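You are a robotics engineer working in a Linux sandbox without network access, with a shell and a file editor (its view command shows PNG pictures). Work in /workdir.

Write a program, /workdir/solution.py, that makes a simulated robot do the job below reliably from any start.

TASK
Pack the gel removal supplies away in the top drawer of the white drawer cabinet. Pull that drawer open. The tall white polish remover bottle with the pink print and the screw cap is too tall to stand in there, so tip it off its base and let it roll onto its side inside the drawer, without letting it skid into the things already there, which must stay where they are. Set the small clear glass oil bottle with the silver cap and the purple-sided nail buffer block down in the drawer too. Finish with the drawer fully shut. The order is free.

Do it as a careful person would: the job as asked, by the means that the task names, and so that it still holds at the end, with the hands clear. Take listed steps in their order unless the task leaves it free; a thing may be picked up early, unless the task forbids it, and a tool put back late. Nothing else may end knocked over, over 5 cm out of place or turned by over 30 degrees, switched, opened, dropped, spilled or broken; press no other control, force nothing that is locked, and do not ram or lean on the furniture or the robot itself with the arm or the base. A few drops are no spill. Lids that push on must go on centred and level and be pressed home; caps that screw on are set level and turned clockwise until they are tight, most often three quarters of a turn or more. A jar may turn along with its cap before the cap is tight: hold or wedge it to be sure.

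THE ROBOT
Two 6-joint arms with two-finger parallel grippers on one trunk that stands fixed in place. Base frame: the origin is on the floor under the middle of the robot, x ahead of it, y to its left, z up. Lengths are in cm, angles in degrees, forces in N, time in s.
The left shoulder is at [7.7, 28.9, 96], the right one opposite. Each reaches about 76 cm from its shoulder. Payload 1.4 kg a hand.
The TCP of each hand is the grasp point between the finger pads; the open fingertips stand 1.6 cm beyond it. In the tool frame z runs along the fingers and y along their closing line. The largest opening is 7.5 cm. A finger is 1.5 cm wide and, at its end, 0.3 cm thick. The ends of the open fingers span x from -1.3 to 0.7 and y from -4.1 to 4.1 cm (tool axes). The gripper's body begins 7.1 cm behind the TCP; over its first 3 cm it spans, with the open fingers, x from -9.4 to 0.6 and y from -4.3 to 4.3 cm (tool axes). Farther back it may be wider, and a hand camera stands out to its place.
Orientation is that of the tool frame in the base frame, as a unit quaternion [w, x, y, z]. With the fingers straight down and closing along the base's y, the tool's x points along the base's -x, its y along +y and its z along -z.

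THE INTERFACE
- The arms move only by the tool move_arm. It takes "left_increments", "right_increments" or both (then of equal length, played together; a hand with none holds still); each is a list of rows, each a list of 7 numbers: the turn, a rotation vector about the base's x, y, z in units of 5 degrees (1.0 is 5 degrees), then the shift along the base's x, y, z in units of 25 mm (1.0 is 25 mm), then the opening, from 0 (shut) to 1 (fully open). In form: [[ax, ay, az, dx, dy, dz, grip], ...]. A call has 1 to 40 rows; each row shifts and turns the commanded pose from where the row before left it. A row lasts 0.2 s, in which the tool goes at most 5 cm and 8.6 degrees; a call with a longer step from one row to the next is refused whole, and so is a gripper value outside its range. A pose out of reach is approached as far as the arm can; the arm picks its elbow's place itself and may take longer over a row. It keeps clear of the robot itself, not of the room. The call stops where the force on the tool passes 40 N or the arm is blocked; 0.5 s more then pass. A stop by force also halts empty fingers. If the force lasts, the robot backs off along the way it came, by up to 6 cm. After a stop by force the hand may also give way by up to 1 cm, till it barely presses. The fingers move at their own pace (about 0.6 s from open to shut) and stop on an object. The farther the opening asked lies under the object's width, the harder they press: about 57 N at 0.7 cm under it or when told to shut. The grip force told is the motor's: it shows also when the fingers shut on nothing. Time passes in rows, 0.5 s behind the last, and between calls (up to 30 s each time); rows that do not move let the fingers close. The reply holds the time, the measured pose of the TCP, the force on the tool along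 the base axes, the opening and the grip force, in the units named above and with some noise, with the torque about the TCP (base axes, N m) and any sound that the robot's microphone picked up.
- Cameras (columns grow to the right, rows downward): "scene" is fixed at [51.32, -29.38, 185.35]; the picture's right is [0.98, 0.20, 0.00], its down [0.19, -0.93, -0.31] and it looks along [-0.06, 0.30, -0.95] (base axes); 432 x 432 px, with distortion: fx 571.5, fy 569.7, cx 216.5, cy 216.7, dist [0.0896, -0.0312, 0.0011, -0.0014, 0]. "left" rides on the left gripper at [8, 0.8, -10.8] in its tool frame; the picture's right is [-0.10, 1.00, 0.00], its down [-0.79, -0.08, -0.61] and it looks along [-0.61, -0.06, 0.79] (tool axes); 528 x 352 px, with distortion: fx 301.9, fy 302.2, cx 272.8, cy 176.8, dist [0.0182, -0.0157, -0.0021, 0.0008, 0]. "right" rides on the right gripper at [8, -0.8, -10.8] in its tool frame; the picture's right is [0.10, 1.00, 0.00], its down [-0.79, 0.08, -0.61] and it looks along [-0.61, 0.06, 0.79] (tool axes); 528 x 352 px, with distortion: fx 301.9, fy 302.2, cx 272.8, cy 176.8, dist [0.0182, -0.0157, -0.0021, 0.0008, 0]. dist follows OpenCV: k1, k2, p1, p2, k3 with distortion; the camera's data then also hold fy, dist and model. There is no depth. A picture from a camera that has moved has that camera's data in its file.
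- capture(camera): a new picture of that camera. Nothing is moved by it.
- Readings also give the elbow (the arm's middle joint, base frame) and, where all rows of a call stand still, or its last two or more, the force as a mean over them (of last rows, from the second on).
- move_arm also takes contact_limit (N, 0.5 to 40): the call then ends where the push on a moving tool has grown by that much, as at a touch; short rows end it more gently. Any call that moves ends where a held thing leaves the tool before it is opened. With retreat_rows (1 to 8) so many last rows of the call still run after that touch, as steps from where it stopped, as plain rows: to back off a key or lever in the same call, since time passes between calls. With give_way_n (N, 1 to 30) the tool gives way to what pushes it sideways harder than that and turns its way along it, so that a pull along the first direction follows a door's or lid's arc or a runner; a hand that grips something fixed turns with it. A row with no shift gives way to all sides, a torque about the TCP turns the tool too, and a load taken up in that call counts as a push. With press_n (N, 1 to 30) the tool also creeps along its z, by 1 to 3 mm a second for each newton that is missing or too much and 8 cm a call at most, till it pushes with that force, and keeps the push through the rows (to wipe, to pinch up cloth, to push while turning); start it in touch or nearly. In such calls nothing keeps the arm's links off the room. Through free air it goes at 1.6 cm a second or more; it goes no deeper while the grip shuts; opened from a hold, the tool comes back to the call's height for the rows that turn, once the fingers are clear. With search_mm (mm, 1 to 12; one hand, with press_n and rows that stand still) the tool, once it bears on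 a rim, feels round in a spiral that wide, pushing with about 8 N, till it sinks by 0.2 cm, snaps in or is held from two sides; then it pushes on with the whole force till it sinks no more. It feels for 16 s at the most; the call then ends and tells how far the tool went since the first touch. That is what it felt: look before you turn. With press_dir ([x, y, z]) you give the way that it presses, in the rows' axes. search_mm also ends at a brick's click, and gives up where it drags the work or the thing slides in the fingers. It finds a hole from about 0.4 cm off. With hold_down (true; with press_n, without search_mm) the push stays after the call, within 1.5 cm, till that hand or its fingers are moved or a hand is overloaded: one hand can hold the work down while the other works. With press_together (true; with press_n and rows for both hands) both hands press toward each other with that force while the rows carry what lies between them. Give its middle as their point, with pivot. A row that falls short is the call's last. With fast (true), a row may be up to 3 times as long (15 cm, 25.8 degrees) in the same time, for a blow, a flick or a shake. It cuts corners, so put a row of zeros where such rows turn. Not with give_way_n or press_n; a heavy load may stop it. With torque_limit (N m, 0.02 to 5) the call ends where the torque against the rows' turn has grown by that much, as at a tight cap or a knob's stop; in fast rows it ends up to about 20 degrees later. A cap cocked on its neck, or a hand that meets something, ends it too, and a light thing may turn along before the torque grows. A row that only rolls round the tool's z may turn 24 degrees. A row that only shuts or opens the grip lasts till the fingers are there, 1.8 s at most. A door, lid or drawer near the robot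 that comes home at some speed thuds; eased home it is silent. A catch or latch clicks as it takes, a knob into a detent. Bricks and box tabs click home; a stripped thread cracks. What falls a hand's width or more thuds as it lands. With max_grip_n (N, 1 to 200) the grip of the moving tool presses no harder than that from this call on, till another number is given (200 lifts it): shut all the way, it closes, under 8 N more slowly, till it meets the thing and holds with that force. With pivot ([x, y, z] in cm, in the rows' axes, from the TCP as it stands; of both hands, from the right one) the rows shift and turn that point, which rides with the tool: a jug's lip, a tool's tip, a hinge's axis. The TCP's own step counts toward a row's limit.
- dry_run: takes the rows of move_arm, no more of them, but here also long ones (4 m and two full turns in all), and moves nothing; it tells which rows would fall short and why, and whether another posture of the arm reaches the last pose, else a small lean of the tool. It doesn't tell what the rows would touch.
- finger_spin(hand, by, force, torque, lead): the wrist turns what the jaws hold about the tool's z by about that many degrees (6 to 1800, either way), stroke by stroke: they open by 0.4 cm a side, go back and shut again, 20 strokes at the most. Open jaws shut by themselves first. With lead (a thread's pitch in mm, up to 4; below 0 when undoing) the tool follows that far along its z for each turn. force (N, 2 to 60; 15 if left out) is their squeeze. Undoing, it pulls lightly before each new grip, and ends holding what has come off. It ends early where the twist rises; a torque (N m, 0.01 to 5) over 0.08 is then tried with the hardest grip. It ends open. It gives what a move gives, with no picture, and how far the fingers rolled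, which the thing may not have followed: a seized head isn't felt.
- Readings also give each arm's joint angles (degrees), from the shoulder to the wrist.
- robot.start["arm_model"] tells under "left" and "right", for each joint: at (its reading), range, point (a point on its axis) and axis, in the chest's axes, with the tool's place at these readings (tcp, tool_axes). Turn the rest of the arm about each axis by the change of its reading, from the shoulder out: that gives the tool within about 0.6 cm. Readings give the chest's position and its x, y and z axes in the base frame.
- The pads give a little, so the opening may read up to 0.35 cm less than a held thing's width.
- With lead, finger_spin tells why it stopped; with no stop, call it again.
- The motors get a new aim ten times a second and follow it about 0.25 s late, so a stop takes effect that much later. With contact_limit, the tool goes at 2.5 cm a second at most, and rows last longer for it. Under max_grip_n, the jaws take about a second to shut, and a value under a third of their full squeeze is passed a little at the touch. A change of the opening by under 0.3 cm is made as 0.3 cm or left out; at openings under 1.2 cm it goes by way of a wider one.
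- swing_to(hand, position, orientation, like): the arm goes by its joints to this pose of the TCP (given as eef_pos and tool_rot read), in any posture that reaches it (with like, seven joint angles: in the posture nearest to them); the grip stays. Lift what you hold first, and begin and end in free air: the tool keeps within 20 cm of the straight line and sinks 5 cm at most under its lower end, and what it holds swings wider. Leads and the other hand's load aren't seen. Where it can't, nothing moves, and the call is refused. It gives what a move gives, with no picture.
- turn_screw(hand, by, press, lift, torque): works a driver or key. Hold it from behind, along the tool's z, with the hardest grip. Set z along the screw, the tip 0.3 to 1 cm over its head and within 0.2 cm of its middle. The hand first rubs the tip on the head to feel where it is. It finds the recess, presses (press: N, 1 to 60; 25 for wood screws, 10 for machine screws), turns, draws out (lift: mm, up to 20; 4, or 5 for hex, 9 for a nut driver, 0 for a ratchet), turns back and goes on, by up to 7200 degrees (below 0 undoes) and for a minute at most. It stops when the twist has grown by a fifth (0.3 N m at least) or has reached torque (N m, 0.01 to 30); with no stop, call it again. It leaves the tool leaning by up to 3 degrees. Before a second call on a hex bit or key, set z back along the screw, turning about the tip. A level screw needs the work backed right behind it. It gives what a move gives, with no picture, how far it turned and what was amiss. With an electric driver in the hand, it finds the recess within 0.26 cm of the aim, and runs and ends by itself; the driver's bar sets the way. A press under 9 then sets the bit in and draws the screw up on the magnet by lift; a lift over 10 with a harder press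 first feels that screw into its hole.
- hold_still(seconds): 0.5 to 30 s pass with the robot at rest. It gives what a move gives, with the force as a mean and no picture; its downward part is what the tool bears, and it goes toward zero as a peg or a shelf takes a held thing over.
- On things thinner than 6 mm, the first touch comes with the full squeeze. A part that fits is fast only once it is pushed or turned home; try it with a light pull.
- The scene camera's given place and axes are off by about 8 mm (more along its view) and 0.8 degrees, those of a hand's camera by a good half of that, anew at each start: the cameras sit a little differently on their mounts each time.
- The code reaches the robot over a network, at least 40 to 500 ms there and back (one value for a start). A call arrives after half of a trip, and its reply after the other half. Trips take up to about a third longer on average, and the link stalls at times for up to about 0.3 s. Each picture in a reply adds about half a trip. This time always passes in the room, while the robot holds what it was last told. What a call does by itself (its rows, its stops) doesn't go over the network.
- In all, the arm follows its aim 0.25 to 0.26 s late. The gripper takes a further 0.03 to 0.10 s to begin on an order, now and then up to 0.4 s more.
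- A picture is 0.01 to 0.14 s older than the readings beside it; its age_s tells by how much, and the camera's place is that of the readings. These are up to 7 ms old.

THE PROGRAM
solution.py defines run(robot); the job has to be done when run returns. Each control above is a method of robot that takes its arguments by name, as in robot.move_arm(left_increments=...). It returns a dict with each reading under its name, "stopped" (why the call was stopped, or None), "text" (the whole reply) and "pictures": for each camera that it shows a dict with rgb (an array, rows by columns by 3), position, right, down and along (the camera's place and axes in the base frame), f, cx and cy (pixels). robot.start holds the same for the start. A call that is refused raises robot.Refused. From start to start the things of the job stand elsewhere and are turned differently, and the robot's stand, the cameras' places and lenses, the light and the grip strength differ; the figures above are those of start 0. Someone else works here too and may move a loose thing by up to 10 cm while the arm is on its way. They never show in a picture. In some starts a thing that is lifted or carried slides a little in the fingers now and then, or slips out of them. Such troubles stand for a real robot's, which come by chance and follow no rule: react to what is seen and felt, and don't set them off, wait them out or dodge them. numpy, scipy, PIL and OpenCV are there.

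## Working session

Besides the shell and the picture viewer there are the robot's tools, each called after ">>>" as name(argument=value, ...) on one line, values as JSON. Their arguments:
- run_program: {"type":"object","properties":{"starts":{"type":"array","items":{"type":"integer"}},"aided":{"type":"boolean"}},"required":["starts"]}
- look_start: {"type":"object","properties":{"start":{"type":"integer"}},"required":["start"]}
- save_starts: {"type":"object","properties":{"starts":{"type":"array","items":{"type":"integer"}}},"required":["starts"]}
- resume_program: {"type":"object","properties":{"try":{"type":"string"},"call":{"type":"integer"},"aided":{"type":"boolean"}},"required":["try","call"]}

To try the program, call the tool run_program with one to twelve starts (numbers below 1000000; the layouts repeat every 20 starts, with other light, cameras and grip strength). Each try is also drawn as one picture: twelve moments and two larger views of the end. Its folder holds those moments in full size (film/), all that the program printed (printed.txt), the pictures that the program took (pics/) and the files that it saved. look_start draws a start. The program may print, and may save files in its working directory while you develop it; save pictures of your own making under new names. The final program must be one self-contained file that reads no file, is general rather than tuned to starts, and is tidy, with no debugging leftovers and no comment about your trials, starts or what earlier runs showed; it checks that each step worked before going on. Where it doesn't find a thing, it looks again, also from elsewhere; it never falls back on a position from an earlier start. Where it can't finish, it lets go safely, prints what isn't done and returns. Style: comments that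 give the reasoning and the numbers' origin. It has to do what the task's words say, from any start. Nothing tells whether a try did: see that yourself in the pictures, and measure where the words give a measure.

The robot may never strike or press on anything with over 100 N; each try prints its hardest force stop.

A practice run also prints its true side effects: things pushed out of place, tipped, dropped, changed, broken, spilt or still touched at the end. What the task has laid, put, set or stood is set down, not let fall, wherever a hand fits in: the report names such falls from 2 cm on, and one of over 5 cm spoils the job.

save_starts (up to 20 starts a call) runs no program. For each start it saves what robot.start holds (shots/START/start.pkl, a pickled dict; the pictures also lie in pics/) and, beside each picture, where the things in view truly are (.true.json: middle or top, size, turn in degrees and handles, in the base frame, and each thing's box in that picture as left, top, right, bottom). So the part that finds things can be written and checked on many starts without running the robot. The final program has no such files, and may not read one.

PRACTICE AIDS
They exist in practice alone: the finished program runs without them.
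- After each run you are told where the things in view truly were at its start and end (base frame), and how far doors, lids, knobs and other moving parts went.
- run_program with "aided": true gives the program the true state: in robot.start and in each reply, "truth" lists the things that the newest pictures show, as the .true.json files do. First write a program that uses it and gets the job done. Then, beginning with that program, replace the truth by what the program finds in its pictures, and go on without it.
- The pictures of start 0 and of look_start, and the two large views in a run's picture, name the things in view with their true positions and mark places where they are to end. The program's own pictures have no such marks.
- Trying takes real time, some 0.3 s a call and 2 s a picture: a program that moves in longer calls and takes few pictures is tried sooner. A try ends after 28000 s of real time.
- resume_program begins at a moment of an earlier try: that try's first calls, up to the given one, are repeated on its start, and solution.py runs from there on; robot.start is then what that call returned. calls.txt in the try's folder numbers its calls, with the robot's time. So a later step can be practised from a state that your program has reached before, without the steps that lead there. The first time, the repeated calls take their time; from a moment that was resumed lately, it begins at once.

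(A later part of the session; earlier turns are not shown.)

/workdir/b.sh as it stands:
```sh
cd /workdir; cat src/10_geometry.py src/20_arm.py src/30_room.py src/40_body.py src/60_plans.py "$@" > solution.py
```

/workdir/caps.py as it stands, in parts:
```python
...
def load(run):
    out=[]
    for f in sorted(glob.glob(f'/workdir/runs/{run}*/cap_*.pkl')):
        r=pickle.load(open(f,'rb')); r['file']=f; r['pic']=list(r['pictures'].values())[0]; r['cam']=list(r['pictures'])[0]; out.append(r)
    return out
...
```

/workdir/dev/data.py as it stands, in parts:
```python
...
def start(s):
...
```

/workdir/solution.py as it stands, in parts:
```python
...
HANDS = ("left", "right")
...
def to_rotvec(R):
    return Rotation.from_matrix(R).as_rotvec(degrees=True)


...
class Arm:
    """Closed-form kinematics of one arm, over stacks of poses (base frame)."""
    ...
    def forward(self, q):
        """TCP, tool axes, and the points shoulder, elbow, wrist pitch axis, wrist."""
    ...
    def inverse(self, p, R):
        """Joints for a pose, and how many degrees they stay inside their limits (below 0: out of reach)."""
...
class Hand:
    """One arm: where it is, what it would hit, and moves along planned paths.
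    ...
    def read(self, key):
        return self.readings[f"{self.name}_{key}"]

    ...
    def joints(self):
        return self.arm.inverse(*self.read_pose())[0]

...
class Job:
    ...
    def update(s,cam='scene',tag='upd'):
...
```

```bash
cd /workdir && cat dev/aided1.py dev/e3.py dev/cam.py dev/data.py dev/t5.py caps.py mont.py tab.py; ls; ls tries 2>/dev/null
```

```text
import pickle
np.set_printoptions(precision=2,suppress=True,linewidth=170)
TN={REMOVER:'polish remover bottle',OIL:'cuticle oil bottle',BUFFER:'nail buffer'}
class Job:
    def __init__(s,robot):
        s.robot=robot; s.readings=dict(robot.start); s.n=0
        s.hands={n:Hand(robot,n,s.readings) for n in HANDS}
        s.truth=s.snap('scene','init')['truth']
        t=s.tr('top drawer'); ax=-np.array(t['axis']); H=np.array(t['handles'][0])+unit(ax)*t['now']
        s.room=Room(H,bearing(ax)); s.room.pull=t['now']
        for n,m in (HANDS,HANDS[::-1]): s.hands[n].other=s.hands[m]; s.hands[n].room=s.room
        s.update()
    def tr(s,name): return next((t for t in s.truth if t['name']==name),None)
    def snap(s,cam,tag):
        r=s.robot.capture(camera=cam); r={**s.readings,**r}; r['tag']=tag; r.pop('arm_model',None)
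        pickle.dump(r,open(f'cap_{s.n:02d}_{cam}_{tag}.pkl','wb')); s.n+=1
        return r
    def update(s,cam='scene',tag='upd'):
        s.truth=s.snap(cam,tag)['truth']; room=s.room
        t=s.tr('top drawer')
        if t: room.pull=t['now']
        cont=[]
        for t in s.truth:
            name=next((n for n in TN if TN[n]==t['name']),None)
            if name==BUFFER and abs(t['size'][1]-2.7)>.01: name=None
            if name:
                c=np.array(t['centre'])
                if t['tilt']>45:
                    lid=s.tr('lid' if name==REMOVER else 'oil brush cap')
                    a=bearing(np.array(lid['centre'])-c) if lid else t['yaw']+90
                    room.things[name]=Thing(name,c,turn(2,a)@turn(1,90))
                else: room.things[name]=Thing(name,[c[0],c[1],t['foot_top_z'][0]+SIZE[name][2]/2],turn(2,t['yaw']))
            elif 'size' in t and 'centre' in t and room.in_drawer(t['centre']) and t['name'] not in ('lid','oil brush cap'):
                cont.append(Box(t['centre'],t['size'],t['yaw']))
        if len(cont)>=len(room.contents): room.contents=cont
    def log(s,h,tag,p=None):
        print(f"{s.readings['time_s']:.1f} {h.name} {tag} pos",h.pose()[0],'err',None if p is None else h.pose()[0]-p,'slack',h.slack,'F',h.read('contact_force'),'gap',h.read('finger_gap'),h.read('grasp_force'),[l for l in s.readings['text'].split('\n') if not l.startswith(('left_','right_','chest','time_s','left joints','right joints'))])
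    def view(s,h,target,along,dist,tag):
        m,p,R=plan_view(h,s.room.to_base(target),s.room.axes@along,dist)
        print('view',h.name,tag,m,p)
        if np.isfinite(m): h.travel(p,R); s.snap(h.name,tag)
    def open_drawer(s):
        pl={n:plan_pull(h) for n,h in s.hands.items()}; n=max(pl,key=lambda n:pl[n][0]); m,pull,p,R=pl[n]; h=s.hands[n]
        z=R[0][:,2]; h.opening=3.6
        h.travel(p[0]-8*z,R[0]); s.snap(n,'prehandle')
        h.move(p[0]-3.5*z,R[0],within=.3); s.snap(n,'prehandle2')
        h.move(p[0]+.2*z,R[0],speed=4); s.log(h,'at handle',p[0])
        h.fingers(0,30); s.log(h,'gripped',p[0])
        print(h.follow(p[1:],R[1:],7.0)); s.log(h,'pulled',p[-1])
        h.relax(); s.log(h,'relaxed',p[-1]); h.fingers(3.6); s.log(h,'open',p[-1])
        s.update(tag='pulled'); print('pull',s.room.pull,pull)
        h.move(h.pose()[0]-4*R[-1][:,2]); s.room.contents=[]
        s.pull_plan=h,p,R
        h.opening=FULL_GAP
        s.view(h,[14-s.room.pull,0,DRAWER_Z],[0.1,0,-1],38,'drawer')
        s.view(h,[-8,0,DRAWER_Z],[0.4,0,-1],38,'drawer2')
        h.park(); s.update(tag='opened')
        print('contents',[(s.room.to_room(b.centre)+[s.room.pull-6,0,0],b.half*2,b.yaw-s.room.yaw) for b in s.room.contents])
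    def pick(s,h,thing,g):
        p,R=g.p[0],g.R[0]; z=R[:,2]; h.other.park()
        h.opening=FULL_GAP
        h.travel(p-STAND_OFF*z,R); s.snap(h.name,'pre_'+thing.name[:3]); s.log(h,'standoff',p-STAND_OFF*z)
        h.opening=open_for(g.width[0],3.5)
        h.move(p-4*z,R,within=.4); s.snap(h.name,'pre2_'+thing.name[:3])
        h.move(p,R,speed=4,within=.3); s.log(h,'at',p)
        h.fingers(0,GRIP_FORCE[thing.name]); s.log(h,'grip',p)
        h.load=(thing.name,*in_tool(thing,*h.pose())); del s.room.things[thing.name]
        h.move(h.pose()[0]+5*UP,speed=6); s.log(h,'lifted'); s.snap(h.name,'held_'+thing.name[:3])
    def put(s,h,places,width):
        p,R,val=place_quality(h,places,*h.load[1:],width); i=merit(val,places.cost).argmax(); p,R=p[i],R[i]
        print('put at',s.room.to_room(places.centre[i]),val[i])
        h.travel(p+9*UP,R); s.log(h,'above',p+9*UP); s.snap(h.name,'carried_'+places.name[:3])
        h.move(p+3*UP,R,speed=6,within=.4); s.log(h,'near',p)
        st=h.follow(p-1.2*UP,R,2.0,contact_limit=4); s.log(h,'touch',p)
        s.room.things[places.name]=h.held(); h.load=None
        h.relax(); s.log(h,'relaxed',p)
        h.fingers(open_for(width,2.0)); s.log(h,'released',p)
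        h.move(h.pose()[0]+9*UP,speed=7); s.update(h.name,'put_'+places.name[:3])
        print('now at',s.room.to_room(s.room.things[places.name].centre))
    def carry(s,name):
        for leg in range(2):
            th=s.room.things[name]; P=drawer_places(s.room,name)
            plans=[(*plan_carry(h,th,P),h) for h in s.hands.values()]
            m,g,_,h=max(plans,key=lambda x:x[0]); done=g is not None
            if not done:
                P=desk_places(s.room,name); h=s.hands['left']; m,g,_=plan_carry(h,th,P)
                if g is None: print('no plan',name); return
            s.pick(h,th,g); s.put(h,P,g.width[0])
            if done: return
def run(robot):
    j=Job(robot)
    for n in HANDS:
        j.view(j.hands[n],[FRONT_U,0,48],[.75,0,-.65],45,'cab'); j.hands[n].park()
    j.open_drawer()
    j.carry(REMOVER)
    for h in j.hands.values(): h.park()
    j.update()
import numpy as np, cv2
from scipy.spatial.transform import Rotation as Rot
class View:
    def __init__(s,pic):
        s.rgb=np.asarray(pic['rgb']); s.pos=np.array(pic['position'],float)
        U,_,V=np.linalg.svd(np.c_[pic['right'],pic['down'],pic['along']]); s.R=U@V
        s.K=np.array([[pic['f'],0,pic['cx']],[0,pic.get('fy',pic['f']),pic['cy']],[0,0,1]]); s.dist=np.array(pic.get('dist',np.zeros(5)),float)
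    def proj(s,P):
        c=(np.asarray(P,float)-s.pos)@s.R
        x,y=c[...,0]/c[...,2],c[...,1]/c[...,2]; r2=x*x+y*y; k1,k2,p1,p2,k3=s.dist
        g=1+r2*(k1+r2*(k2+r2*k3))
        u=x*g+2*p1*x*y+p2*(r2+2*x*x); v=y*g+p1*(r2+2*y*y)+2*p2*x*y
        return np.stack([s.K[0,0]*u+s.K[0,2],s.K[1,1]*v+s.K[1,2]],-1)
    def ray(s,uv):
        uv=np.asarray(uv,float); n=cv2.undistortPoints(uv.reshape(-1,1,2),s.K,s.dist).reshape(-1,2)
        return (np.c_[n,np.ones(len(n))]@s.R.T).reshape(*uv.shape[:-1],3)
    def hit(s,uv,val,axis=2):
        d=s.ray(uv); return s.pos+d*((val-s.pos[axis])/d[...,axis])[...,None]
def rectify(v,o,a,b,na,nb,res):
    A,B=np.meshgrid(np.arange(0,na,res),np.arange(0,nb,res))
    uv=v.proj(np.array(o)+A[...,None]*np.array(a)+B[...,None]*np.array(b)).astype(np.float32)
    return cv2.remap(v.rgb,uv[...,0],uv[...,1],cv2.INTER_CUBIC)
import json,pickle,numpy as np
def start(s):
    d=pickle.load(open(f'/workdir/shots/{s}/start.pkl','rb'))
    T={}
    for c in ['scene','left','right']:
        for t in json.load(open(f'/workdir/shots/{s}/pics/000_{c}.true.json'))['things']:
            T.setdefault(t['name'],t)
    H=np.array(T['top drawer']['handles'][0]); u=-np.array(T['top drawer']['axis']); u/=np.linalg.norm(u)
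    Rr=np.c_[u,[-u[1],u[0],0],[0,0,1]]; o=np.array([H[0],H[1],0])
    return d,T,o,Rr
import sys; sys.path[:0]=['dev','.']
from cam import *; from caps import load; from mont import mont
from scipy.optimize import least_squares
from scipy.ndimage import map_coordinates, gaussian_filter
import copy
np.set_printoptions(precision=2,suppress=True,linewidth=150)
C=load('004'); idx=[0,1,2,3,4,5,6,7,8]
o=np.array([64,-18,0.])
FM=np.zeros((352,528),np.uint8)
cv2.fillPoly(FM,[np.array([[183,128],[197,132],[176,292],[272,300],[272,352],[0,352],[0,300],[45,235],[150,170]]),np.array([[345,145],[362,143],[470,245],[515,310],[490,352],[340,352]])],1)
def lines(d):
    uf,z0,pitch,w,W,zt=d
    L=[]
    for k in range(7): L.append(([uf,-w+.5,z0-k*pitch],[uf,w-.5,z0-k*pitch],'r'))
    for sg in (-1,1): L.append(([uf,sg*w,z0],[uf,sg*w,z0-6*pitch],'r'))
    L.append(([uf,W,zt],[uf,W,8],'s')); L.append(([uf,-W,zt],[uf,-W,8],'s')); L.append(([uf,-W,zt],[uf,W,zt],'s'))
    P=[];D=[];T=[]
    for a,b,t in L:
        a=np.array(a);b=np.array(b)
        for f in np.linspace(0,1,30): P.append(a+f*(b-a));D.append((b-a)/np.linalg.norm(b-a));T.append(t)
    return np.array(P)+o,np.array(D),np.array(T)
def corr(i,x):
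    v=copy.copy(V[i]); t=np.array(C[i]['right_eef_pos']); r=Rot.from_rotvec(np.radians(x[:3])).as_matrix()
    v.pos=t+r@(v.pos-t)+x[3:]; v.R=r@v.R; return v
V={i:View(C[i]['pic']) for i in idx}
G={i:gaussian_filter(np.log(V[i].rgb.mean(-1)+10),0.7) for i in idx}
d=np.array([4.0,67.3,10.2,15.5,17.6,69.3]); X=np.zeros((len(idx),6))
for rng in [14,12,9,6,4,3,2,2]:
    obs=[]
    for k,i in enumerate(idx):
        v=corr(i,X[k]); P,D,T=lines(d); uv=v.proj(P); t=v.proj(P+D*.1)-uv; t/=np.linalg.norm(t,axis=1)[:,None]; n=np.c_[-t[:,1],t[:,0]]
        ok=(uv[:,0]>5)&(uv[:,0]<522)&(uv[:,1]>5)&(uv[:,1]<346)&((P-v.pos)@v.R[:,2]>3)
        ok[ok]&=FM[uv[ok,1].astype(int),uv[ok,0].astype(int)]==0
        s=np.arange(-rng,rng+.01,.25)
        def samp(off): 
            return np.mean([map_coordinates(G[i],(uv[:,None]+t[:,None]*a+n[:,None]*(s+off)[None,:,None])[...,::-1].transpose(2,0,1),order=1,mode='nearest') for a in (-4,-2,0,2,4)],0)
        a,b,c=samp(-2),samp(0),samp(2)
        resp=np.where((T=='r')[:,None],np.minimum(a,c)-b,np.abs(samp(.75)-samp(-.75)))
        j=resp.argmax(1); ok&=resp.max(1)>0.03
        if rng>6: ok&=(T=='r')|(np.arange(len(T))//30==9)
        obs.append((ok,uv+n*s[j][:,None],n))
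    def res(p):
        d=p[:6];X=p[6:].reshape(-1,6);P,_,_=lines(d);r=[]
        for k,i in enumerate(idx):
            ok,m,n=obs[k]; e=((corr(i,X[k]).proj(P[ok])-m[ok])*n[ok]).sum(1); sc=max(.5,rng/5); r.append(np.sign(e)*np.sqrt(np.log1p((e/sc)**2)))
        r.append((X[:,:3]/4).ravel()); r.append((X[:,3:]/.4).ravel())
        r.append([(d[1]-d[2]*0.5-62.2)/30])
        return np.concatenate(r)
    p=least_squares(res,np.r_[d,X.ravel()],max_nfev=25).x; d=p[:6];X=p[6:].reshape(-1,6)
print(d)
ims=[]
for k,i in enumerate(idx):
    Rt=Rot.from_quat(np.roll(C[i]['right_tool_rot'],-1)).as_matrix()
    print(i,X[k],'tool',X[k,:3]@Rt,X[k,3:]@Rt,C[i]['right_joint angles'])
    im=V[i].rgb[...,::-1].copy(); P,_,_=lines(d)
    for u in corr(i,X[k]).proj(P[obs[k][0]]): cv2.circle(im,tuple((u*16).astype(int)),10,(0,0,255),-1,shift=4)
    ims.append(im)
mont([ims[i] for i in (0,2,3,6,7,8)],3,'view/a.png')
import glob,pickle,sys,cv2,os
from mont import mont
def load(run):
    out=[]
    for f in sorted(glob.glob(f'/workdir/runs/{run}*/cap_*.pkl')):
        r=pickle.load(open(f,'rb')); r['file']=f; r['pic']=list(r['pictures'].values())[0]; r['cam']=list(r['pictures'])[0]; out.append(r)
    return out
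if __name__=='__main__':
    C=load(sys.argv[1]); idx=eval(sys.argv[2]); cols=int(sys.argv[3]) if len(sys.argv)>3 else 3
    mont([C[i]['pic']['rgb'][...,::-1].copy() for i in idx],cols,'view/a.png',labels=list(idx),scale=float(sys.argv[4]) if len(sys.argv)>4 else 1)
import sys, cv2, numpy as np
def mont(files, cols, out, scale=1.0, labels=None):
    ims=[]
    for i,f in enumerate(files):
        im=cv2.imread(f) if isinstance(f,str) else f.copy()
        if scale!=1: im=cv2.resize(im,None,fx=scale,fy=scale,interpolation=cv2.INTER_AREA if scale<1 else cv2.INTER_CUBIC)
        cv2.putText(im,str(labels[i] if labels is not None else i),(4,16),cv2.FONT_HERSHEY_SIMPLEX,0.5,(0,255,255),1)
        ims.append(im)
    h=max(i.shape[0] for i in ims); w=max(i.shape[1] for i in ims)
    rows=(len(ims)+cols-1)//cols
    M=np.zeros((rows*h,cols*w,3),np.uint8)
    for k,im in enumerate(ims):
        M[(k//cols)*h:(k//cols)*h+im.shape[0],(k%cols)*w:(k%cols)*w+im.shape[1]]=im
    cv2.imwrite(out,M)
import json,pickle,sys,numpy as np
for s in map(int,sys.argv[1:]):
    T={}
    for c in ['scene','left','right']:
        for t in json.load(open(f'shots/{s}/pics/000_{c}.true.json'))['things']:
            T.setdefault(t['name'],t)
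    d=pickle.load(open(f'shots/{s}/start.pkl','rb'))
    print('---',s,'L',d['left_eef_pos'],d['left_tool_rot'],'R',d['right_eef_pos'],d['right_tool_rot'],'chest',d['chest position'], 'cam',d['pictures']['scene']['position'],d['pictures']['scene']['f'])
    for n in ['top drawer','polish remover bottle','cuticle oil bottle','nail buffer']:
        t=T.get(n)
        if not t: print('   ',n,None); continue
        print('   ',n,t['centre'],t.get('size'),t.get('yaw'),t.get('handles'),t.get('axis'),t.get('shut_open'),t.get('foot_top_z'))
    print('    others',[n for n in T if n not in ['top drawer','polish remover bottle','cuticle oil bottle','nail buffer']])
b.sh
caps.py
dev
mont.py
pics
runs
shots
solution.py
src
start0
tab.py
view
```

```bash
cd /workdir && ls runs runs/005* runs/005*/* | head -80; cat runs/005*/printed.txt | cut -c1-260; python3 - <<'E'
import sys; sys.path[:0]=['dev','.']
from caps import load
C=load('005')
for t in C[-1]['truth']: print(t)
E
```

```text
runs/005_start0/calls.txt
runs/005_start0/cap_00_scene_init.pkl
runs/005_start0/cap_01_scene_upd.pkl
runs/005_start0/cap_02_left_cab.pkl
runs/005_start0/cap_03_right_cab.pkl
runs/005_start0/cap_04_right_prehandle.pkl
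runs/005_start0/cap_05_right_prehandle2.pkl
runs/005_start0/cap_06_scene_pulled.pkl
runs/005_start0/cap_07_right_drawer.pkl
runs/005_start0/cap_08_right_drawer2.pkl
runs/005_start0/cap_09_scene_opened.pkl
runs/005_start0/cap_10_left_pre_pol.pkl
runs/005_start0/cap_11_left_pre2_pol.pkl
runs/005_start0/cap_12_left_held_pol.pkl
runs/005_start0/cap_13_left_carried_pol.pkl
runs/005_start0/cap_14_left_put_pol.pkl
runs/005_start0/cap_15_scene_upd.pkl
runs/005_start0/film.png
runs/005_start0/printed.txt
runs/005_start0/solution.py

runs:
002_start15
003_start0
004_start0
005_start0

runs/005_start0:
calls.txt
cap_00_scene_init.pkl
cap_01_scene_upd.pkl
cap_02_left_cab.pkl
cap_03_right_cab.pkl
cap_04_right_prehandle.pkl
cap_05_right_prehandle2.pkl
cap_06_scene_pulled.pkl
cap_07_right_drawer.pkl
cap_08_right_drawer2.pkl
cap_09_scene_opened.pkl
cap_10_left_pre_pol.pkl
cap_11_left_pre2_pol.pkl
cap_12_left_held_pol.pkl
cap_13_left_carried_pol.pkl
cap_14_left_put_pol.pkl
cap_15_scene_upd.pkl
film
film.png
pics
printed.txt
solution.py

runs/005_start0/film:
00_0s.png
01_0s.png
02_12s.png
03_23s.png
04_38s.png
05_52s.png
06_57s.png
07_63s.png
08_78s.png
09_88s.png
10_96s.png
11_96s.png

runs/005_start0/pics:
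000_left.json
000_left.png
000_right.json
000_right.png
000_scene.json
000_scene.png
001_scene.json
001_scene.png
002_scene.json
002_scene.png
004_left.json
004_left.png
008_right.json
008_right.png
view left cab 0.9208996431239245 [ 45.09 -16.67  70.69]
view right cab 2.0803579268350547 [ 44.45 -18.    70.08]
29.1 right at handle pos [ 64.24 -18.09  60.65] err [ 0.24 -0.09 -0.05] slack [-0.27 -0.11 -0.58 -0.1   0.85  0.24] F [-6.1, -0.3, 3.5] gap 3.6 0.1 []
31.4 right gripped pos [ 64.49 -18.04  60.79] err [ 0.49 -0.04  0.09] slack [-0.27 -0.11 -0.58 -0.1   0.85  0.24] F [-2.8, -0.4, 2.7] gap 1.17 26.4 []
None
37.9 right pulled pos [ 29.4  -17.64  60.51] err [ 2.4   0.36 -0.19] slack [-0.27 -0.11 -0.58 -0.1   0.85  0.24] F [4.1, -1.5, 1.4] gap 1.19 31.0 []
39.3 right relaxed pos [ 29.79 -17.69  60.52] err [ 2.79  0.31 -0.18] slack [-0.27 -0.11 -0.58 -0.1   0.85  0.24] F [-1.3, 0.1, 13.0] gap 1.19 29.8 []
41.2 right open pos [ 29.65 -17.78  60.53] err [ 2.65  0.22 -0.17] slack [-0.27 -0.11 -0.58 -0.1   0.85  0.24] F [-0.6, -0.9, 1.0] gap 3.59 0.1 []
pull 34.17 37.0
view right drawer 1.6584799715256624 [ 41.65 -18.    81.63]
view right drawer2 2.4198320151321395 [ 49.49 -18.    80.87]
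contents []
61.3 left standoff pos [51.95 24.4  92.16] err [-0.45  0.25  0.17] slack [ 0.05 -0.1  -0.27  0.43  0.36 -0.08] F [-4.2, 1.6, -1.1] gap 7.5 0.2 []
65.9 left at pos [56.37 26.28 84.42] err [ 0.07 -0.12  0.22] slack [ 0.19  0.15 -0.41  0.03  0.25 -0.11] F [-7.1, 1.1, 0.0] gap 7.5 0.0 []
69.3 left grip pos [56.47 26.32 84.19] err [ 0.17 -0.08 -0.01] slack [ 0.19  0.15 -0.41  0.03  0.25 -0.11] F [-8.1, 1.0, -0.3] gap 4.39 16.0 []
71.4 left lifted pos [56.01 26.43 87.03] err None slack [ 0.51  0.07  1.1  -0.21 -1.7  -0.14] F [-0.1, -0.7, -3.7] gap 4.37 16.2 []
put at [-14.4    7.5   63.35] 2.7862083969572695
77.7 left above pos [49.62 -9.99 74.38] err [0.08 0.69 0.64] slack [ 0.45 -0.41  0.66 -1.08 -1.42 -0.46] F [-7.8, 7.1, 0.8] gap 4.37 16.3 []
84.1 left near pos [ 50.17 -11.13  68.2 ] err [ 0.63 -0.45  3.46] slack [-0.78  0.12 -1.02  0.34  1.49 -0.44] F [4.1, -4.3, 0.5] gap 4.37 16.5 []
85.2 left touch pos [ 50.28 -10.97  68.22] err [ 0.74 -0.29  3.48] slack [-0.78  0.12 -1.02  0.34  1.49 -0.44] F [-0.4, 0.1, -0.2] gap 4.37 16.6 ["stopped in row 2 (left hand): the force on the tool changed by as much as was asked; the commanded pose now lies 
86.5 left relaxed pos [ 50.2  -11.06  68.17] err [ 0.66 -0.38  3.43] slack [-0.78  0.12 -1.02  0.34  1.49 -0.44] F [2.1, -1.5, 1.0] gap 4.37 16.2 []
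87.9 left released pos [ 50.11 -11.14  68.15] err [ 0.57 -0.46  3.41] slack [-0.78  0.12 -1.02  0.34  1.49 -0.44] F [1.0, 0.0, 0.8] gap 6.77 0.2 []
now at [-12.4   8.5  63.3]
{'name': 'top drawer', 'centre': [54.1, -18.0, 58.9], 'handles': [[34.6, -18.0, 60.7]], 'moves': 'slides', 'axis': [-1.0, 0.0, 0.0], 'now': 29.4, 'shut_open': [0.0, 41.5]}
{'name': 'polish remover bottle', 'centre': [51.6, -9.5, 63.2], 'size': [4.8, 4.8, 13.3], 'yaw': 96.0, 'tilt': 0, 'foot_top_z': [56.5, 69.8]}
{'name': 'top drawer inside', 'top': [62.7, -18.0, 56.6], 'size': [28.0, 44.2], 'yaw': -90.0}
{'name': 'cuticle oil bottle', 'centre': [48.0, 26.7, 78.6], 'size': [3.5, 3.5, 5.2], 'yaw': -90.0, 'tilt': 0, 'foot_top_z': [76.0, 81.2]}
{'name': 'nail buffer', 'centre': [43.4, 18.3, 76.6], 'size': [3.6, 2.7, 1.3], 'yaw': -159.0, 'tilt': 0, 'foot_top_z': [76.0, 77.3]}
{'name': 'oil brush cap', 'centre': [48.0, 26.7, 80.2], 'size': [1.7, 1.7, 6.0], 'yaw': -90.0, 'tilt': 0, 'foot_top_z': [77.2, 83.2]}
{'name': 'lint-free wipe', 'centre': [68.5, 34.8, 76.1], 'corners': [[72.2, 32.1, 76.1], [70.8, 38.0, 76.1], [64.7, 37.4, 76.1], [66.2, 31.5, 76.1]], 'top_z': 76.1, 'own_corners': [[64.7, 37.4, 76.1], [66.2, 31.5, 76.1], [72.2, 32.1, 76.1], [70.8, 38.0, 76.1]], 'lies_open': 1.0}
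{'name': 'lint-free wipe', 'centre': [66.9, 26.1, 76.1], 'corners': [[70.1, 28.4, 76.2], [64.2, 29.9, 76.1], [63.6, 23.9, 76.2], [69.5, 22.4, 76.1]], 'top_z': 76.2, 'own_corners': [[64.2, 29.9, 76.1], [63.6, 23.9, 76.2], [69.5, 22.4, 76.1], [70.1, 28.4, 76.2]], 'lies_open': 1.0}
{'name': 'swatch stick', 'centre': [70.5, 50.3, 76.5], 'size': [10.0, 1.0, 0.3], 'yaw': 86.0, 'tilt': 0, 'foot_top_z': [76.3, 76.6]}
```

View /workdir/start0/pics/000_scene.png

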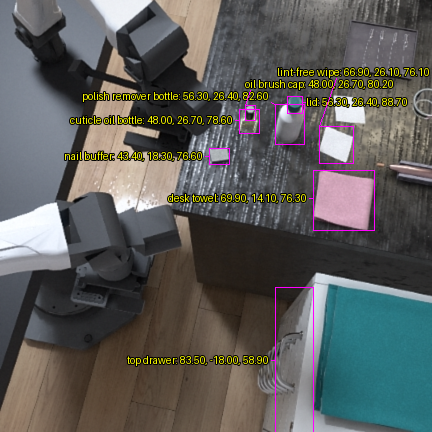

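```bash
cd /workdir && python3 caps.py 005 '[2,3,4,5,6,7,8,9,10,13,14,15]' 3 1 && python3 - <<'E'
import sys; sys.path[:0]=['dev','.']
from caps import load
C=load('005')
for i in (6,7,8,9):
  print(i)
  for t in C[i]['truth']: print('  ',{k:v for k,v in t.items() if 'corners' not in k})
E
cat runs/005*/calls.txt | cut -c1-150 | head -60
```

```text
6
   {'name': 'top drawer', 'centre': [49.3, -18.0, 58.9], 'handles': [[29.8, -18.0, 60.7]], 'moves': 'slides', 'axis': [-1.0, 0.0, 0.0], 'now': 34.17, 'shut_open': [0.0, 41.5]}
   {'name': 'polish remover bottle', 'centre': [56.3, 26.4, 82.6], 'size': [4.8, 4.8, 13.3], 'yaw': 173.0, 'tilt': 0, 'foot_top_z': [76.0, 89.3]}
   {'name': 'top drawer inside', 'top': [57.9, -18.0, 56.6], 'size': [28.0, 44.2], 'yaw': -90.0}
   {'name': 'cuticle oil bottle', 'centre': [48.0, 26.7, 78.6], 'size': [3.5, 3.5, 5.2], 'yaw': -90.0, 'tilt': 0, 'foot_top_z': [76.0, 81.2]}
   {'name': 'nail buffer', 'centre': [43.4, 18.3, 76.6], 'size': [3.6, 2.7, 1.3], 'yaw': -159.0, 'tilt': 0, 'foot_top_z': [76.0, 77.3]}
   {'name': 'nail brush', 'centre': [42.9, -14.0, 58.2], 'size': [9.5, 3.6, 3.4], 'yaw': -82.0, 'tilt': 0, 'foot_top_z': [56.5, 59.9]}
   {'name': 'nail buffer', 'centre': [41.9, -24.5, 57.2], 'size': [3.6, 2.6, 1.3], 'yaw': -96.0, 'tilt': 0, 'foot_top_z': [56.5, 57.8]}
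   {'name': 'nail buffer', 'centre': [46.9, -24.5, 57.2], 'size': [3.6, 2.6, 1.3], 'yaw': -85.0, 'tilt': 0, 'foot_top_z': [56.5, 57.8]}
   {'name': 'oil brush cap', 'centre': [48.0, 26.7, 80.2], 'size': [1.7, 1.7, 6.0], 'yaw': -90.0, 'tilt': 0, 'foot_top_z': [77.2, 83.2]}
   {'name': 'lid', 'centre': [56.3, 26.4, 88.7], 'size': [2.8, 2.8, 1.8], 'yaw': 173.0, 'tilt': 0, 'foot_top_z': [87.8, 89.6]}
   {'name': 'lint-free wipe', 'centre': [68.5, 34.8, 76.1], 'top_z': 76.1, 'lies_open': 1.0}
   {'name': 'lint-free wipe', 'centre': [66.9, 26.1, 76.1], 'top_z': 76.2, 'lies_open': 1.0}
   {'name': 'swatch stick', 'centre': [70.5, 50.3, 76.5], 'size': [10.0, 1.0, 0.3], 'yaw': 86.0, 'tilt': 0, 'foot_top_z': [76.3, 76.6]}
   {'name': 'swatch tray', 'centre': [73.0, 50.5, 76.4], 'size': [12.5, 15.0, 0.8], 'yaw': -90.0, 'tilt': 0, 'foot_top_z': [76.0, 76.8]}
   {'name': 'swatch stick', 'centre': [73.2, 50.5, 76.5], 'size': [10.0, 1.0, 0.3], 'yaw': 91.0, 'tilt': 0, 'foot_top_z': [76.3, 76.6]}
7
   {'name': 'top drawer', 'centre': [54.1, -18.0, 58.9], 'handles': [[34.6, -18.0, 60.7]], 'moves': 'slides', 'axis': [-1.0, 0.0, 0.0], 'now': 29.4, 'shut_open': [0.0, 41.5]}
   {'name': 'polish remover bottle', 'centre': [56.3, 26.4, 82.6], 'size': [4.8, 4.8, 13.3], 'yaw': 173.0, 'tilt': 0, 'foot_top_z': [76.0, 89.3]}
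   {'name': 'top drawer inside', 'top': [62.7, -18.0, 56.6], 'size': [28.0, 44.2], 'yaw': -90.0}
   {'name': 'cuticle oil bottle', 'centre': [48.0, 26.7, 78.6], 'size': [3.5, 3.5, 5.2], 'yaw': -90.0, 'tilt': 0, 'foot_top_z': [76.0, 81.2]}
   {'name': 'nail buffer', 'centre': [43.4, 18.3, 76.6], 'size': [3.6, 2.7, 1.3], 'yaw': -159.0, 'tilt': 0, 'foot_top_z': [76.0, 77.3]}
   {'name': 'nail brush', 'centre': [47.7, -14.0, 58.2], 'size': [9.5, 3.6, 3.4], 'yaw': -82.0, 'tilt': 0, 'foot_top_z': [56.5, 59.9]}
   {'name': 'nail buffer', 'centre': [46.7, -24.5, 57.2], 'size': [3.6, 2.6, 1.3], 'yaw': -96.0, 'tilt': 0, 'foot_top_z': [56.5, 57.8]}
   {'name': 'oil brush cap', 'centre': [48.0, 26.7, 80.2], 'size': [1.7, 1.7, 6.0], 'yaw': -90.0, 'tilt': 0, 'foot_top_z': [77.2, 83.2]}
   {'name': 'nail buffer', 'centre': [51.7, -24.5, 57.2], 'size': [3.6, 2.6, 1.3], 'yaw': -85.0, 'tilt': 0, 'foot_top_z': [56.5, 57.8]}
   {'name': 'lid', 'centre': [56.3, 26.4, 88.7], 'size': [2.8, 2.8, 1.8], 'yaw': 173.0, 'tilt': 0, 'foot_top_z': [87.8, 89.6]}
   {'name': 'lint-free wipe', 'centre': [68.5, 34.8, 76.1], 'top_z': 76.1, 'lies_open': 1.0}
   {'name': 'lint-free wipe', 'centre': [66.9, 26.1, 76.1], 'top_z': 76.2, 'lies_open': 1.0}
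   {'name': 'swatch stick', 'centre': [70.5, 50.3, 76.5], 'size': [10.0, 1.0, 0.3], 'yaw': 86.0, 'tilt': 0, 'foot_top_z': [76.3, 76.6]}
   {'name': 'desk towel', 'centre': [69.9, 14.1, 76.3], 'top_z': 77.8, 'lies_open': 0.28}
   {'name': 'swatch tray', 'centre': [73.0, 50.5, 76.4], 'size': [12.5, 15.0, 0.8], 'yaw': -90.0, 'tilt': 0, 'foot_top_z': [76.0, 76.8]}
   {'name': 'swatch stick', 'centre': [73.2, 50.5, 76.5], 'size': [10.0, 1.0, 0.3], 'yaw': 91.0, 'tilt': 0, 'foot_top_z': [76.3, 76.6]}
8
   {'name': 'top drawer', 'centre': [54.1, -18.0, 58.9], 'handles': [[34.6, -18.0, 60.7]], 'moves': 'slides', 'axis': [-1.0, 0.0, 0.0], 'now': 29.4, 'shut_open': [0.0, 41.5]}
   {'name': 'polish remover bottle', 'centre': [56.3, 26.4, 82.6], 'size': [4.8, 4.8, 13.3], 'yaw': 173.0, 'tilt': 0, 'foot_top_z': [76.0, 89.3]}
   {'name': 'top drawer inside', 'top': [62.7, -18.0, 56.6], 'size': [28.0, 44.2], 'yaw': -90.0}
   {'name': 'cuticle oil bottle', 'centre': [48.0, 26.7, 78.6], 'size': [3.5, 3.5, 5.2], 'yaw': -90.0, 'tilt': 0, 'foot_top_z': [76.0, 81.2]}
   {'name': 'nail buffer', 'centre': [43.4, 18.3, 76.6], 'size': [3.6, 2.7, 1.3], 'yaw': -159.0, 'tilt': 0, 'foot_top_z': [76.0, 77.3]}
   {'name': 'nail brush', 'centre': [47.7, -14.0, 58.2], 'size': [9.5, 3.6, 3.4], 'yaw': -82.0, 'tilt': 0, 'foot_top_z': [56.5, 59.9]}
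   {'name': 'nail buffer', 'centre': [51.7, -24.5, 57.2], 'size': [3.6, 2.6, 1.3], 'yaw': -85.0, 'tilt': 0, 'foot_top_z': [56.5, 57.8]}
   {'name': 'nail buffer', 'centre': [46.7, -24.5, 57.2], 'size': [3.6, 2.6, 1.3], 'yaw': -96.0, 'tilt': 0, 'foot_top_z': [56.5, 57.8]}
   {'name': 'oil brush cap', 'centre': [48.0, 26.7, 80.2], 'size': [1.7, 1.7, 6.0], 'yaw': -90.0, 'tilt': 0, 'foot_top_z': [77.2, 83.2]}
   {'name': 'lid', 'centre': [56.3, 26.4, 88.7], 'size': [2.8, 2.8, 1.8], 'yaw': 173.0, 'tilt': 0, 'foot_top_z': [87.8, 89.6]}
   {'name': 'desk towel', 'centre': [69.9, 14.1, 76.3], 'top_z': 77.8, 'lies_open': 0.28}
   {'name': 'lint-free wipe', 'centre': [68.5, 34.8, 76.1], 'top_z': 76.1, 'lies_open': 1.0}
   {'name': 'lint-free wipe', 'centre': [66.9, 26.1, 76.1], 'top_z': 76.2, 'lies_open': 1.0}
   {'name': 'swatch stick', 'centre': [70.5, 50.3, 76.5], 'size': [10.0, 1.0, 0.3], 'yaw': 86.0, 'tilt': 0, 'foot_top_z': [76.3, 76.6]}
   {'name': 'swatch tray', 'centre': [73.0, 50.5, 76.4], 'size': [12.5, 15.0, 0.8], 'yaw': -90.0, 'tilt': 0, 'foot_top_z': [76.0, 76.8]}
   {'name': 'swatch stick', 'centre': [73.2, 50.5, 76.5], 'size': [10.0, 1.0, 0.3], 'yaw': 91.0, 'tilt': 0, 'foot_top_z': [76.3, 76.6]}
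9
   {'name': 'top drawer', 'centre': [54.1, -18.0, 58.9], 'handles': [[34.6, -18.0, 60.7]], 'moves': 'slides', 'axis': [-1.0, 0.0, 0.0], 'now': 29.4, 'shut_open': [0.0, 41.5]}
   {'name': 'polish remover bottle', 'centre': [56.3, 26.4, 82.6], 'size': [4.8, 4.8, 13.3], 'yaw': 173.0, 'tilt': 0, 'foot_top_z': [76.0, 89.3]}
   {'name': 'top drawer inside', 'top': [62.7, -18.0, 56.6], 'size': [28.0, 44.2], 'yaw': -90.0}
   {'name': 'cuticle oil bottle', 'centre': [48.0, 26.7, 78.6], 'size': [3.5, 3.5, 5.2], 'yaw': -90.0, 'tilt': 0, 'foot_top_z': [76.0, 81.2]}
   {'name': 'nail buffer', 'centre': [43.4, 18.3, 76.6], 'size': [3.6, 2.7, 1.3], 'yaw': -159.0, 'tilt': 0, 'foot_top_z': [76.0, 77.3]}
   {'name': 'oil brush cap', 'centre': [48.0, 26.7, 80.2], 'size': [1.7, 1.7, 6.0], 'yaw': -90.0, 'tilt': 0, 'foot_top_z': [77.2, 83.2]}
   {'name': 'lid', 'centre': [56.3, 26.4, 88.7], 'size': [2.8, 2.8, 1.8], 'yaw': 173.0, 'tilt': 0, 'foot_top_z': [87.8, 89.6]}
   {'name': 'lint-free wipe', 'centre': [68.5, 34.8, 76.1], 'top_z': 76.1, 'lies_open': 1.0}
   {'name': 'lint-free wipe', 'centre': [66.9, 26.1, 76.1], 'top_z': 76.2, 'lies_open': 1.0}
   {'name': 'swatch stick', 'centre': [70.5, 50.3, 76.5], 'size': [10.0, 1.0, 0.3], 'yaw': 86.0, 'tilt': 0, 'foot_top_z': [76.3, 76.6]}
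   {'name': 'swatch tray', 'centre': [73.0, 50.5, 76.4], 'size': [12.5, 15.0, 0.8], 'yaw': -90.0, 'tilt': 0, 'foot_top_z': [76.0, 76.8]}
   {'name': 'swatch stick', 'centre': [73.2, 50.5, 76.5], 'size': [10.0, 1.0, 0.3], 'yaw': 91.0, 'tilt': 0, 'foot_top_z': [76.3, 76.6]}
1 0.1 s capture
2 0.3 s capture
3 5.0 s move_arm
4 5.1 s capture
5 12.0 s move_arm
6 15.0 s move_arm
7 15.1 s capture
8 18.4 s move_arm
9 23.4 s move_arm
10 23.6 s capture
11 25.6 s move_arm
12 26.8 s move_arm
13 26.9 s capture
14 29.1 s move_arm
15 31.4 s move_arm
16 37.9 s move_arm
17 39.3 s move_arm
18 41.2 s move_arm
19 41.4 s capture
20 43.1 s move_arm
21 51.7 s move_arm
22 51.9 s capture
23 53.7 s move_arm
24 53.9 s capture
25 57.1 s move_arm
26 57.2 s capture
27 61.3 s move_arm
28 61.5 s capture
29 63.4 s move_arm
30 63.5 s capture
31 65.9 s move_arm
32 69.3 s move_arm
33 71.4 s move_arm
34 71.6 s capture
35 77.7 s move_arm
36 77.8 s capture
37 80.2 s move_arm
38 81.4 s move_arm
39 82.8 s move_arm
40 84.1 s move_arm
41 85.2 s move_arm
42 86.5 s move_arm
43 87.9 s move_arm
44 90.4 s move_arm
45 90.5 s capture
46 95.5 s move_arm
47 95.7 s capture
```

View /workdir/view/a.png

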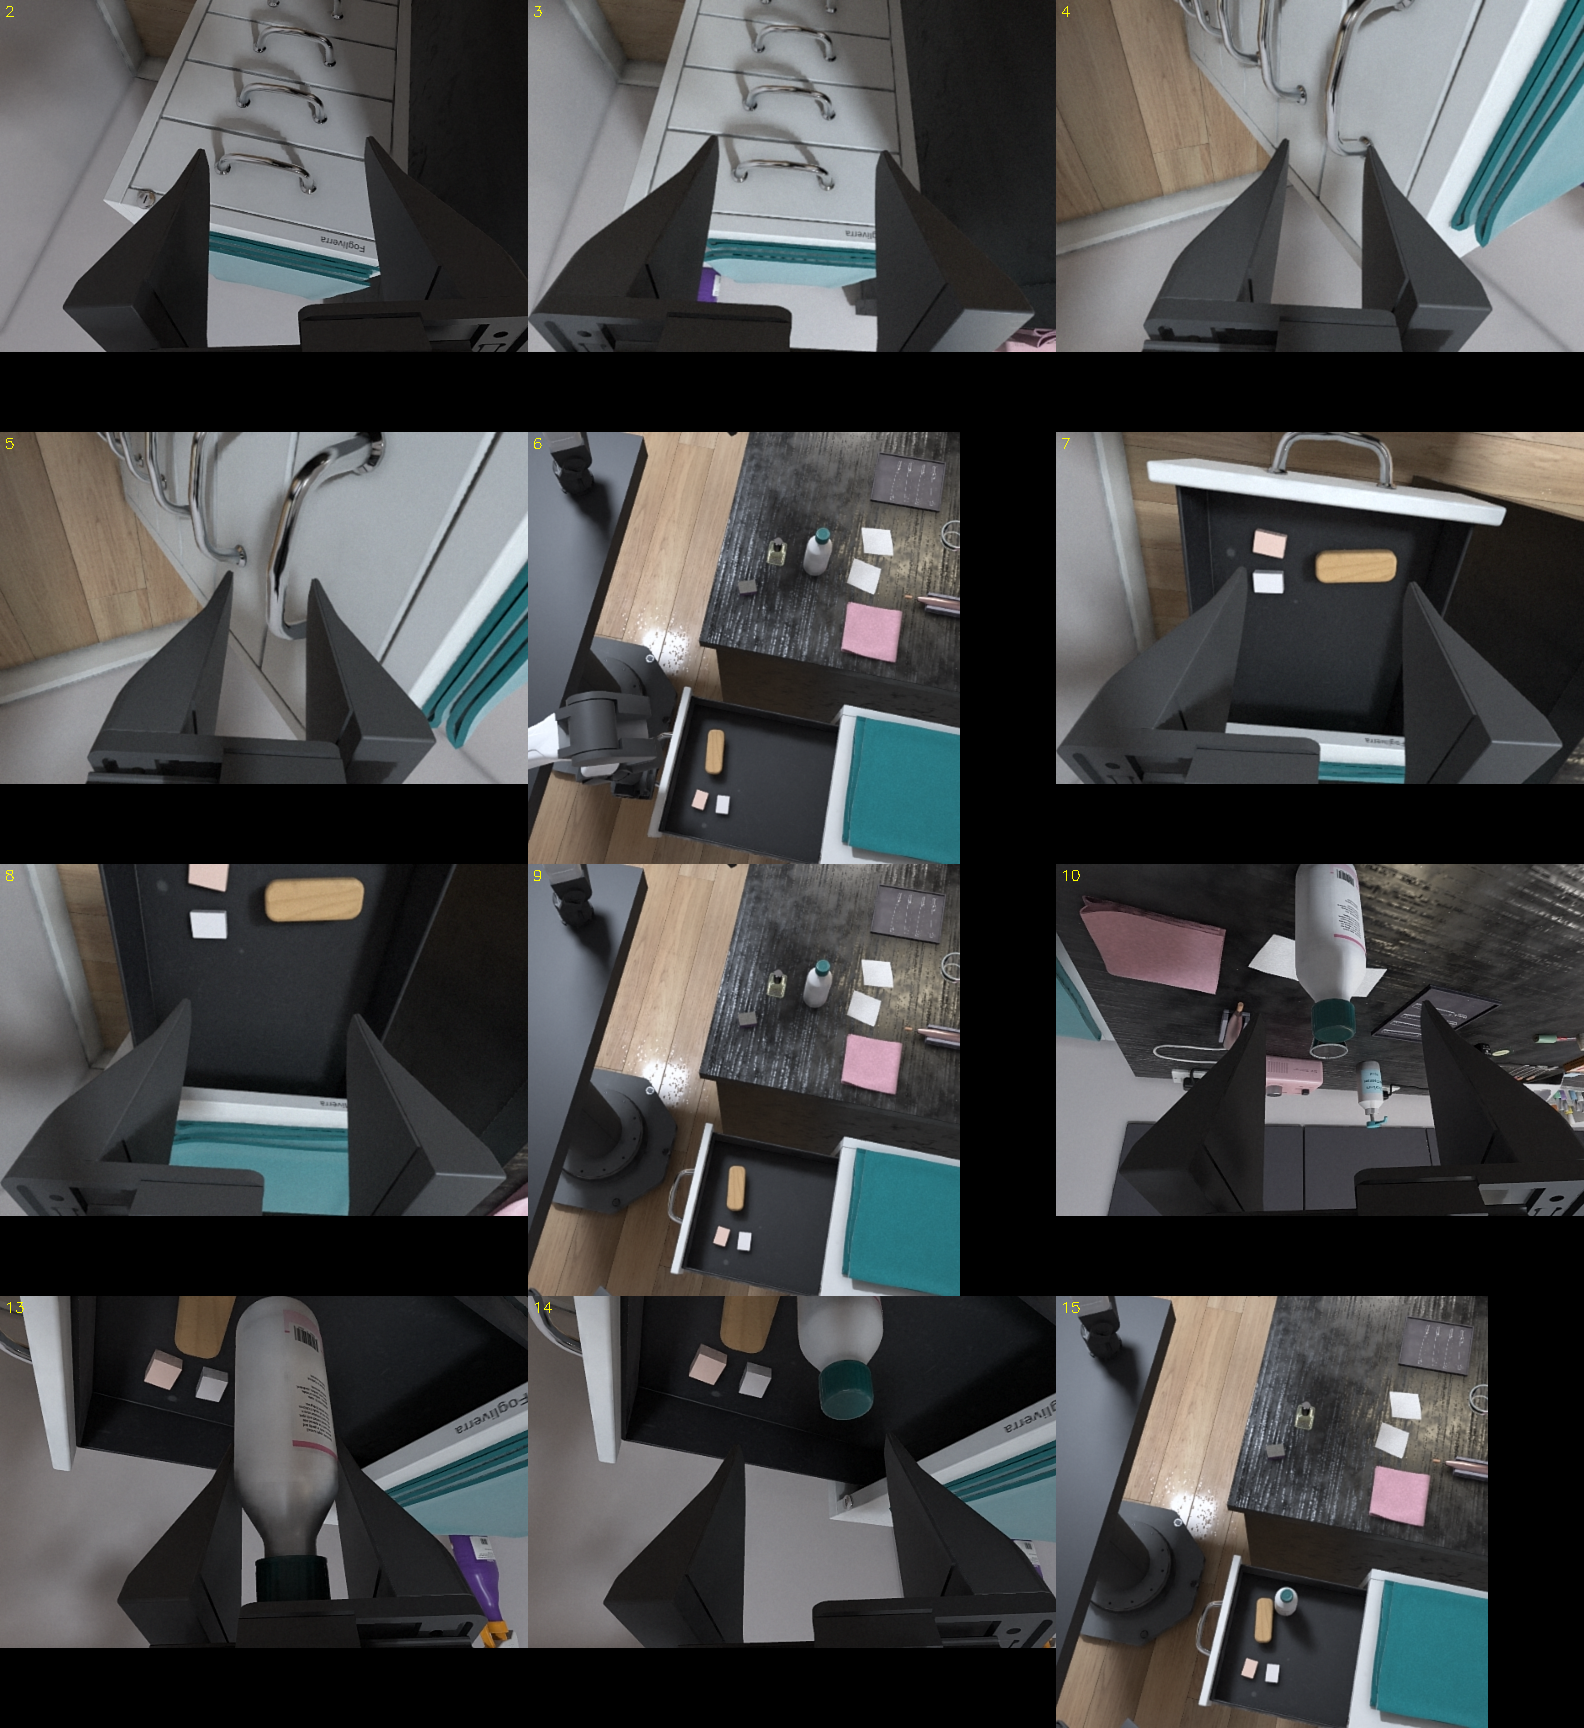

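```bash
cd /workdir && cat > dev/e4.py <<'E'
import pickle
def run(robot):
    rd=dict(robot.start); rng=np.random.default_rng(1)
    H={n:Hand(robot,n,rd) for n in HANDS}
    log=[]
    def go(goals,rows):
        inc={}
        for n,g in goals.items():
            h=H[n]; q0=h.arm.inverse(*h.aim)[0]
            s=np.linspace(0,1,rows+1); 
            p,R,_=h.arm.forward(q0+s[:,None]*(g-q0))
            inc[n+'_increments']=np.c_[to_rotvec(R[1:]@np.swapaxes(R[:-1],1,2))/5,np.diff(p,axis=0)/2.5,np.ones(rows)].tolist()
            h.aim=p[-1],R[-1]
        r=robot.move_arm(**inc); rd.update(r)
        if r['stopped'] or 'out of reach' in r['text']: print('STOP',r['text'])
        for n,g in goals.items():
            log.append((n,rows,g,H[n].joints(),rd[n+'_contact_force'],rd[n+'_joint angles'],rd['time_s']))
    for n in HANDS: log.append((n,0,H[n].joints(),H[n].joints(),rd[n+'_contact_force'],rd[n+'_joint angles'],0))
    for post in ([20,0,100,45,0,0],[5,35,60,50,0,0],[0,45,50,30,30,40]):
        base={n:np.array(post,float)*[H[n].arm.side,1,1,1,H[n].arm.side,H[n].arm.side] for n in HANDS}
        print([H[n].arm.forward(base[n])[0] for n in HANDS])
        go(base,25); cur=dict(base)
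        for k in range(22):
            for n in HANDS:
                step=rng.choice([.5,1.5,3,6])*rng.normal(size=6)
                cur[n]=np.clip(cur[n]+step,base[n]-[7,4,4,7,7,7],base[n]+[7,4,4,7,7,7])
            go(dict(cur),int(rng.choice([5,12])))
            if k%6==5: go(dict(cur),5)
    pickle.dump(log,open('log.pkl','wb'))
E
sh b.sh dev/e4.py; python3 - <<'E'
import sys; sys.path[:0]=['dev','.']
from data import start
exec(open('solution.py').read())
d=start(0)[0]
a=Arm(d,'left')
for post in ([20,0,100,45,0,0],[5,35,60,50,0,0],[0,45,50,30,30,40]):
    print(a.forward(np.array(post,float))[0], a.forward(np.array(post,float)+[0,4,4,7,0,0])[0])
E
```

```text
[ 41.10606454  42.76392283 101.84650622] [37.09564649 41.30425003 96.38541135]
[58.06206482 34.54396558 99.25950652] [53.74757796 34.1664969  92.76587063]
[ 66.37479456  40.75434976 104.05443962] [63.67914989 40.75434976 95.87028656]
```

```bash
cd /workdir && sed -i 's/\[5,35,60,50,0,0\],\[0,45,50,30,30,40\]/[5,28,60,55,0,0],[0,42,50,30,30,40]/' dev/e4.py && sh b.sh dev/e4.py
```

```text
(no output)
```

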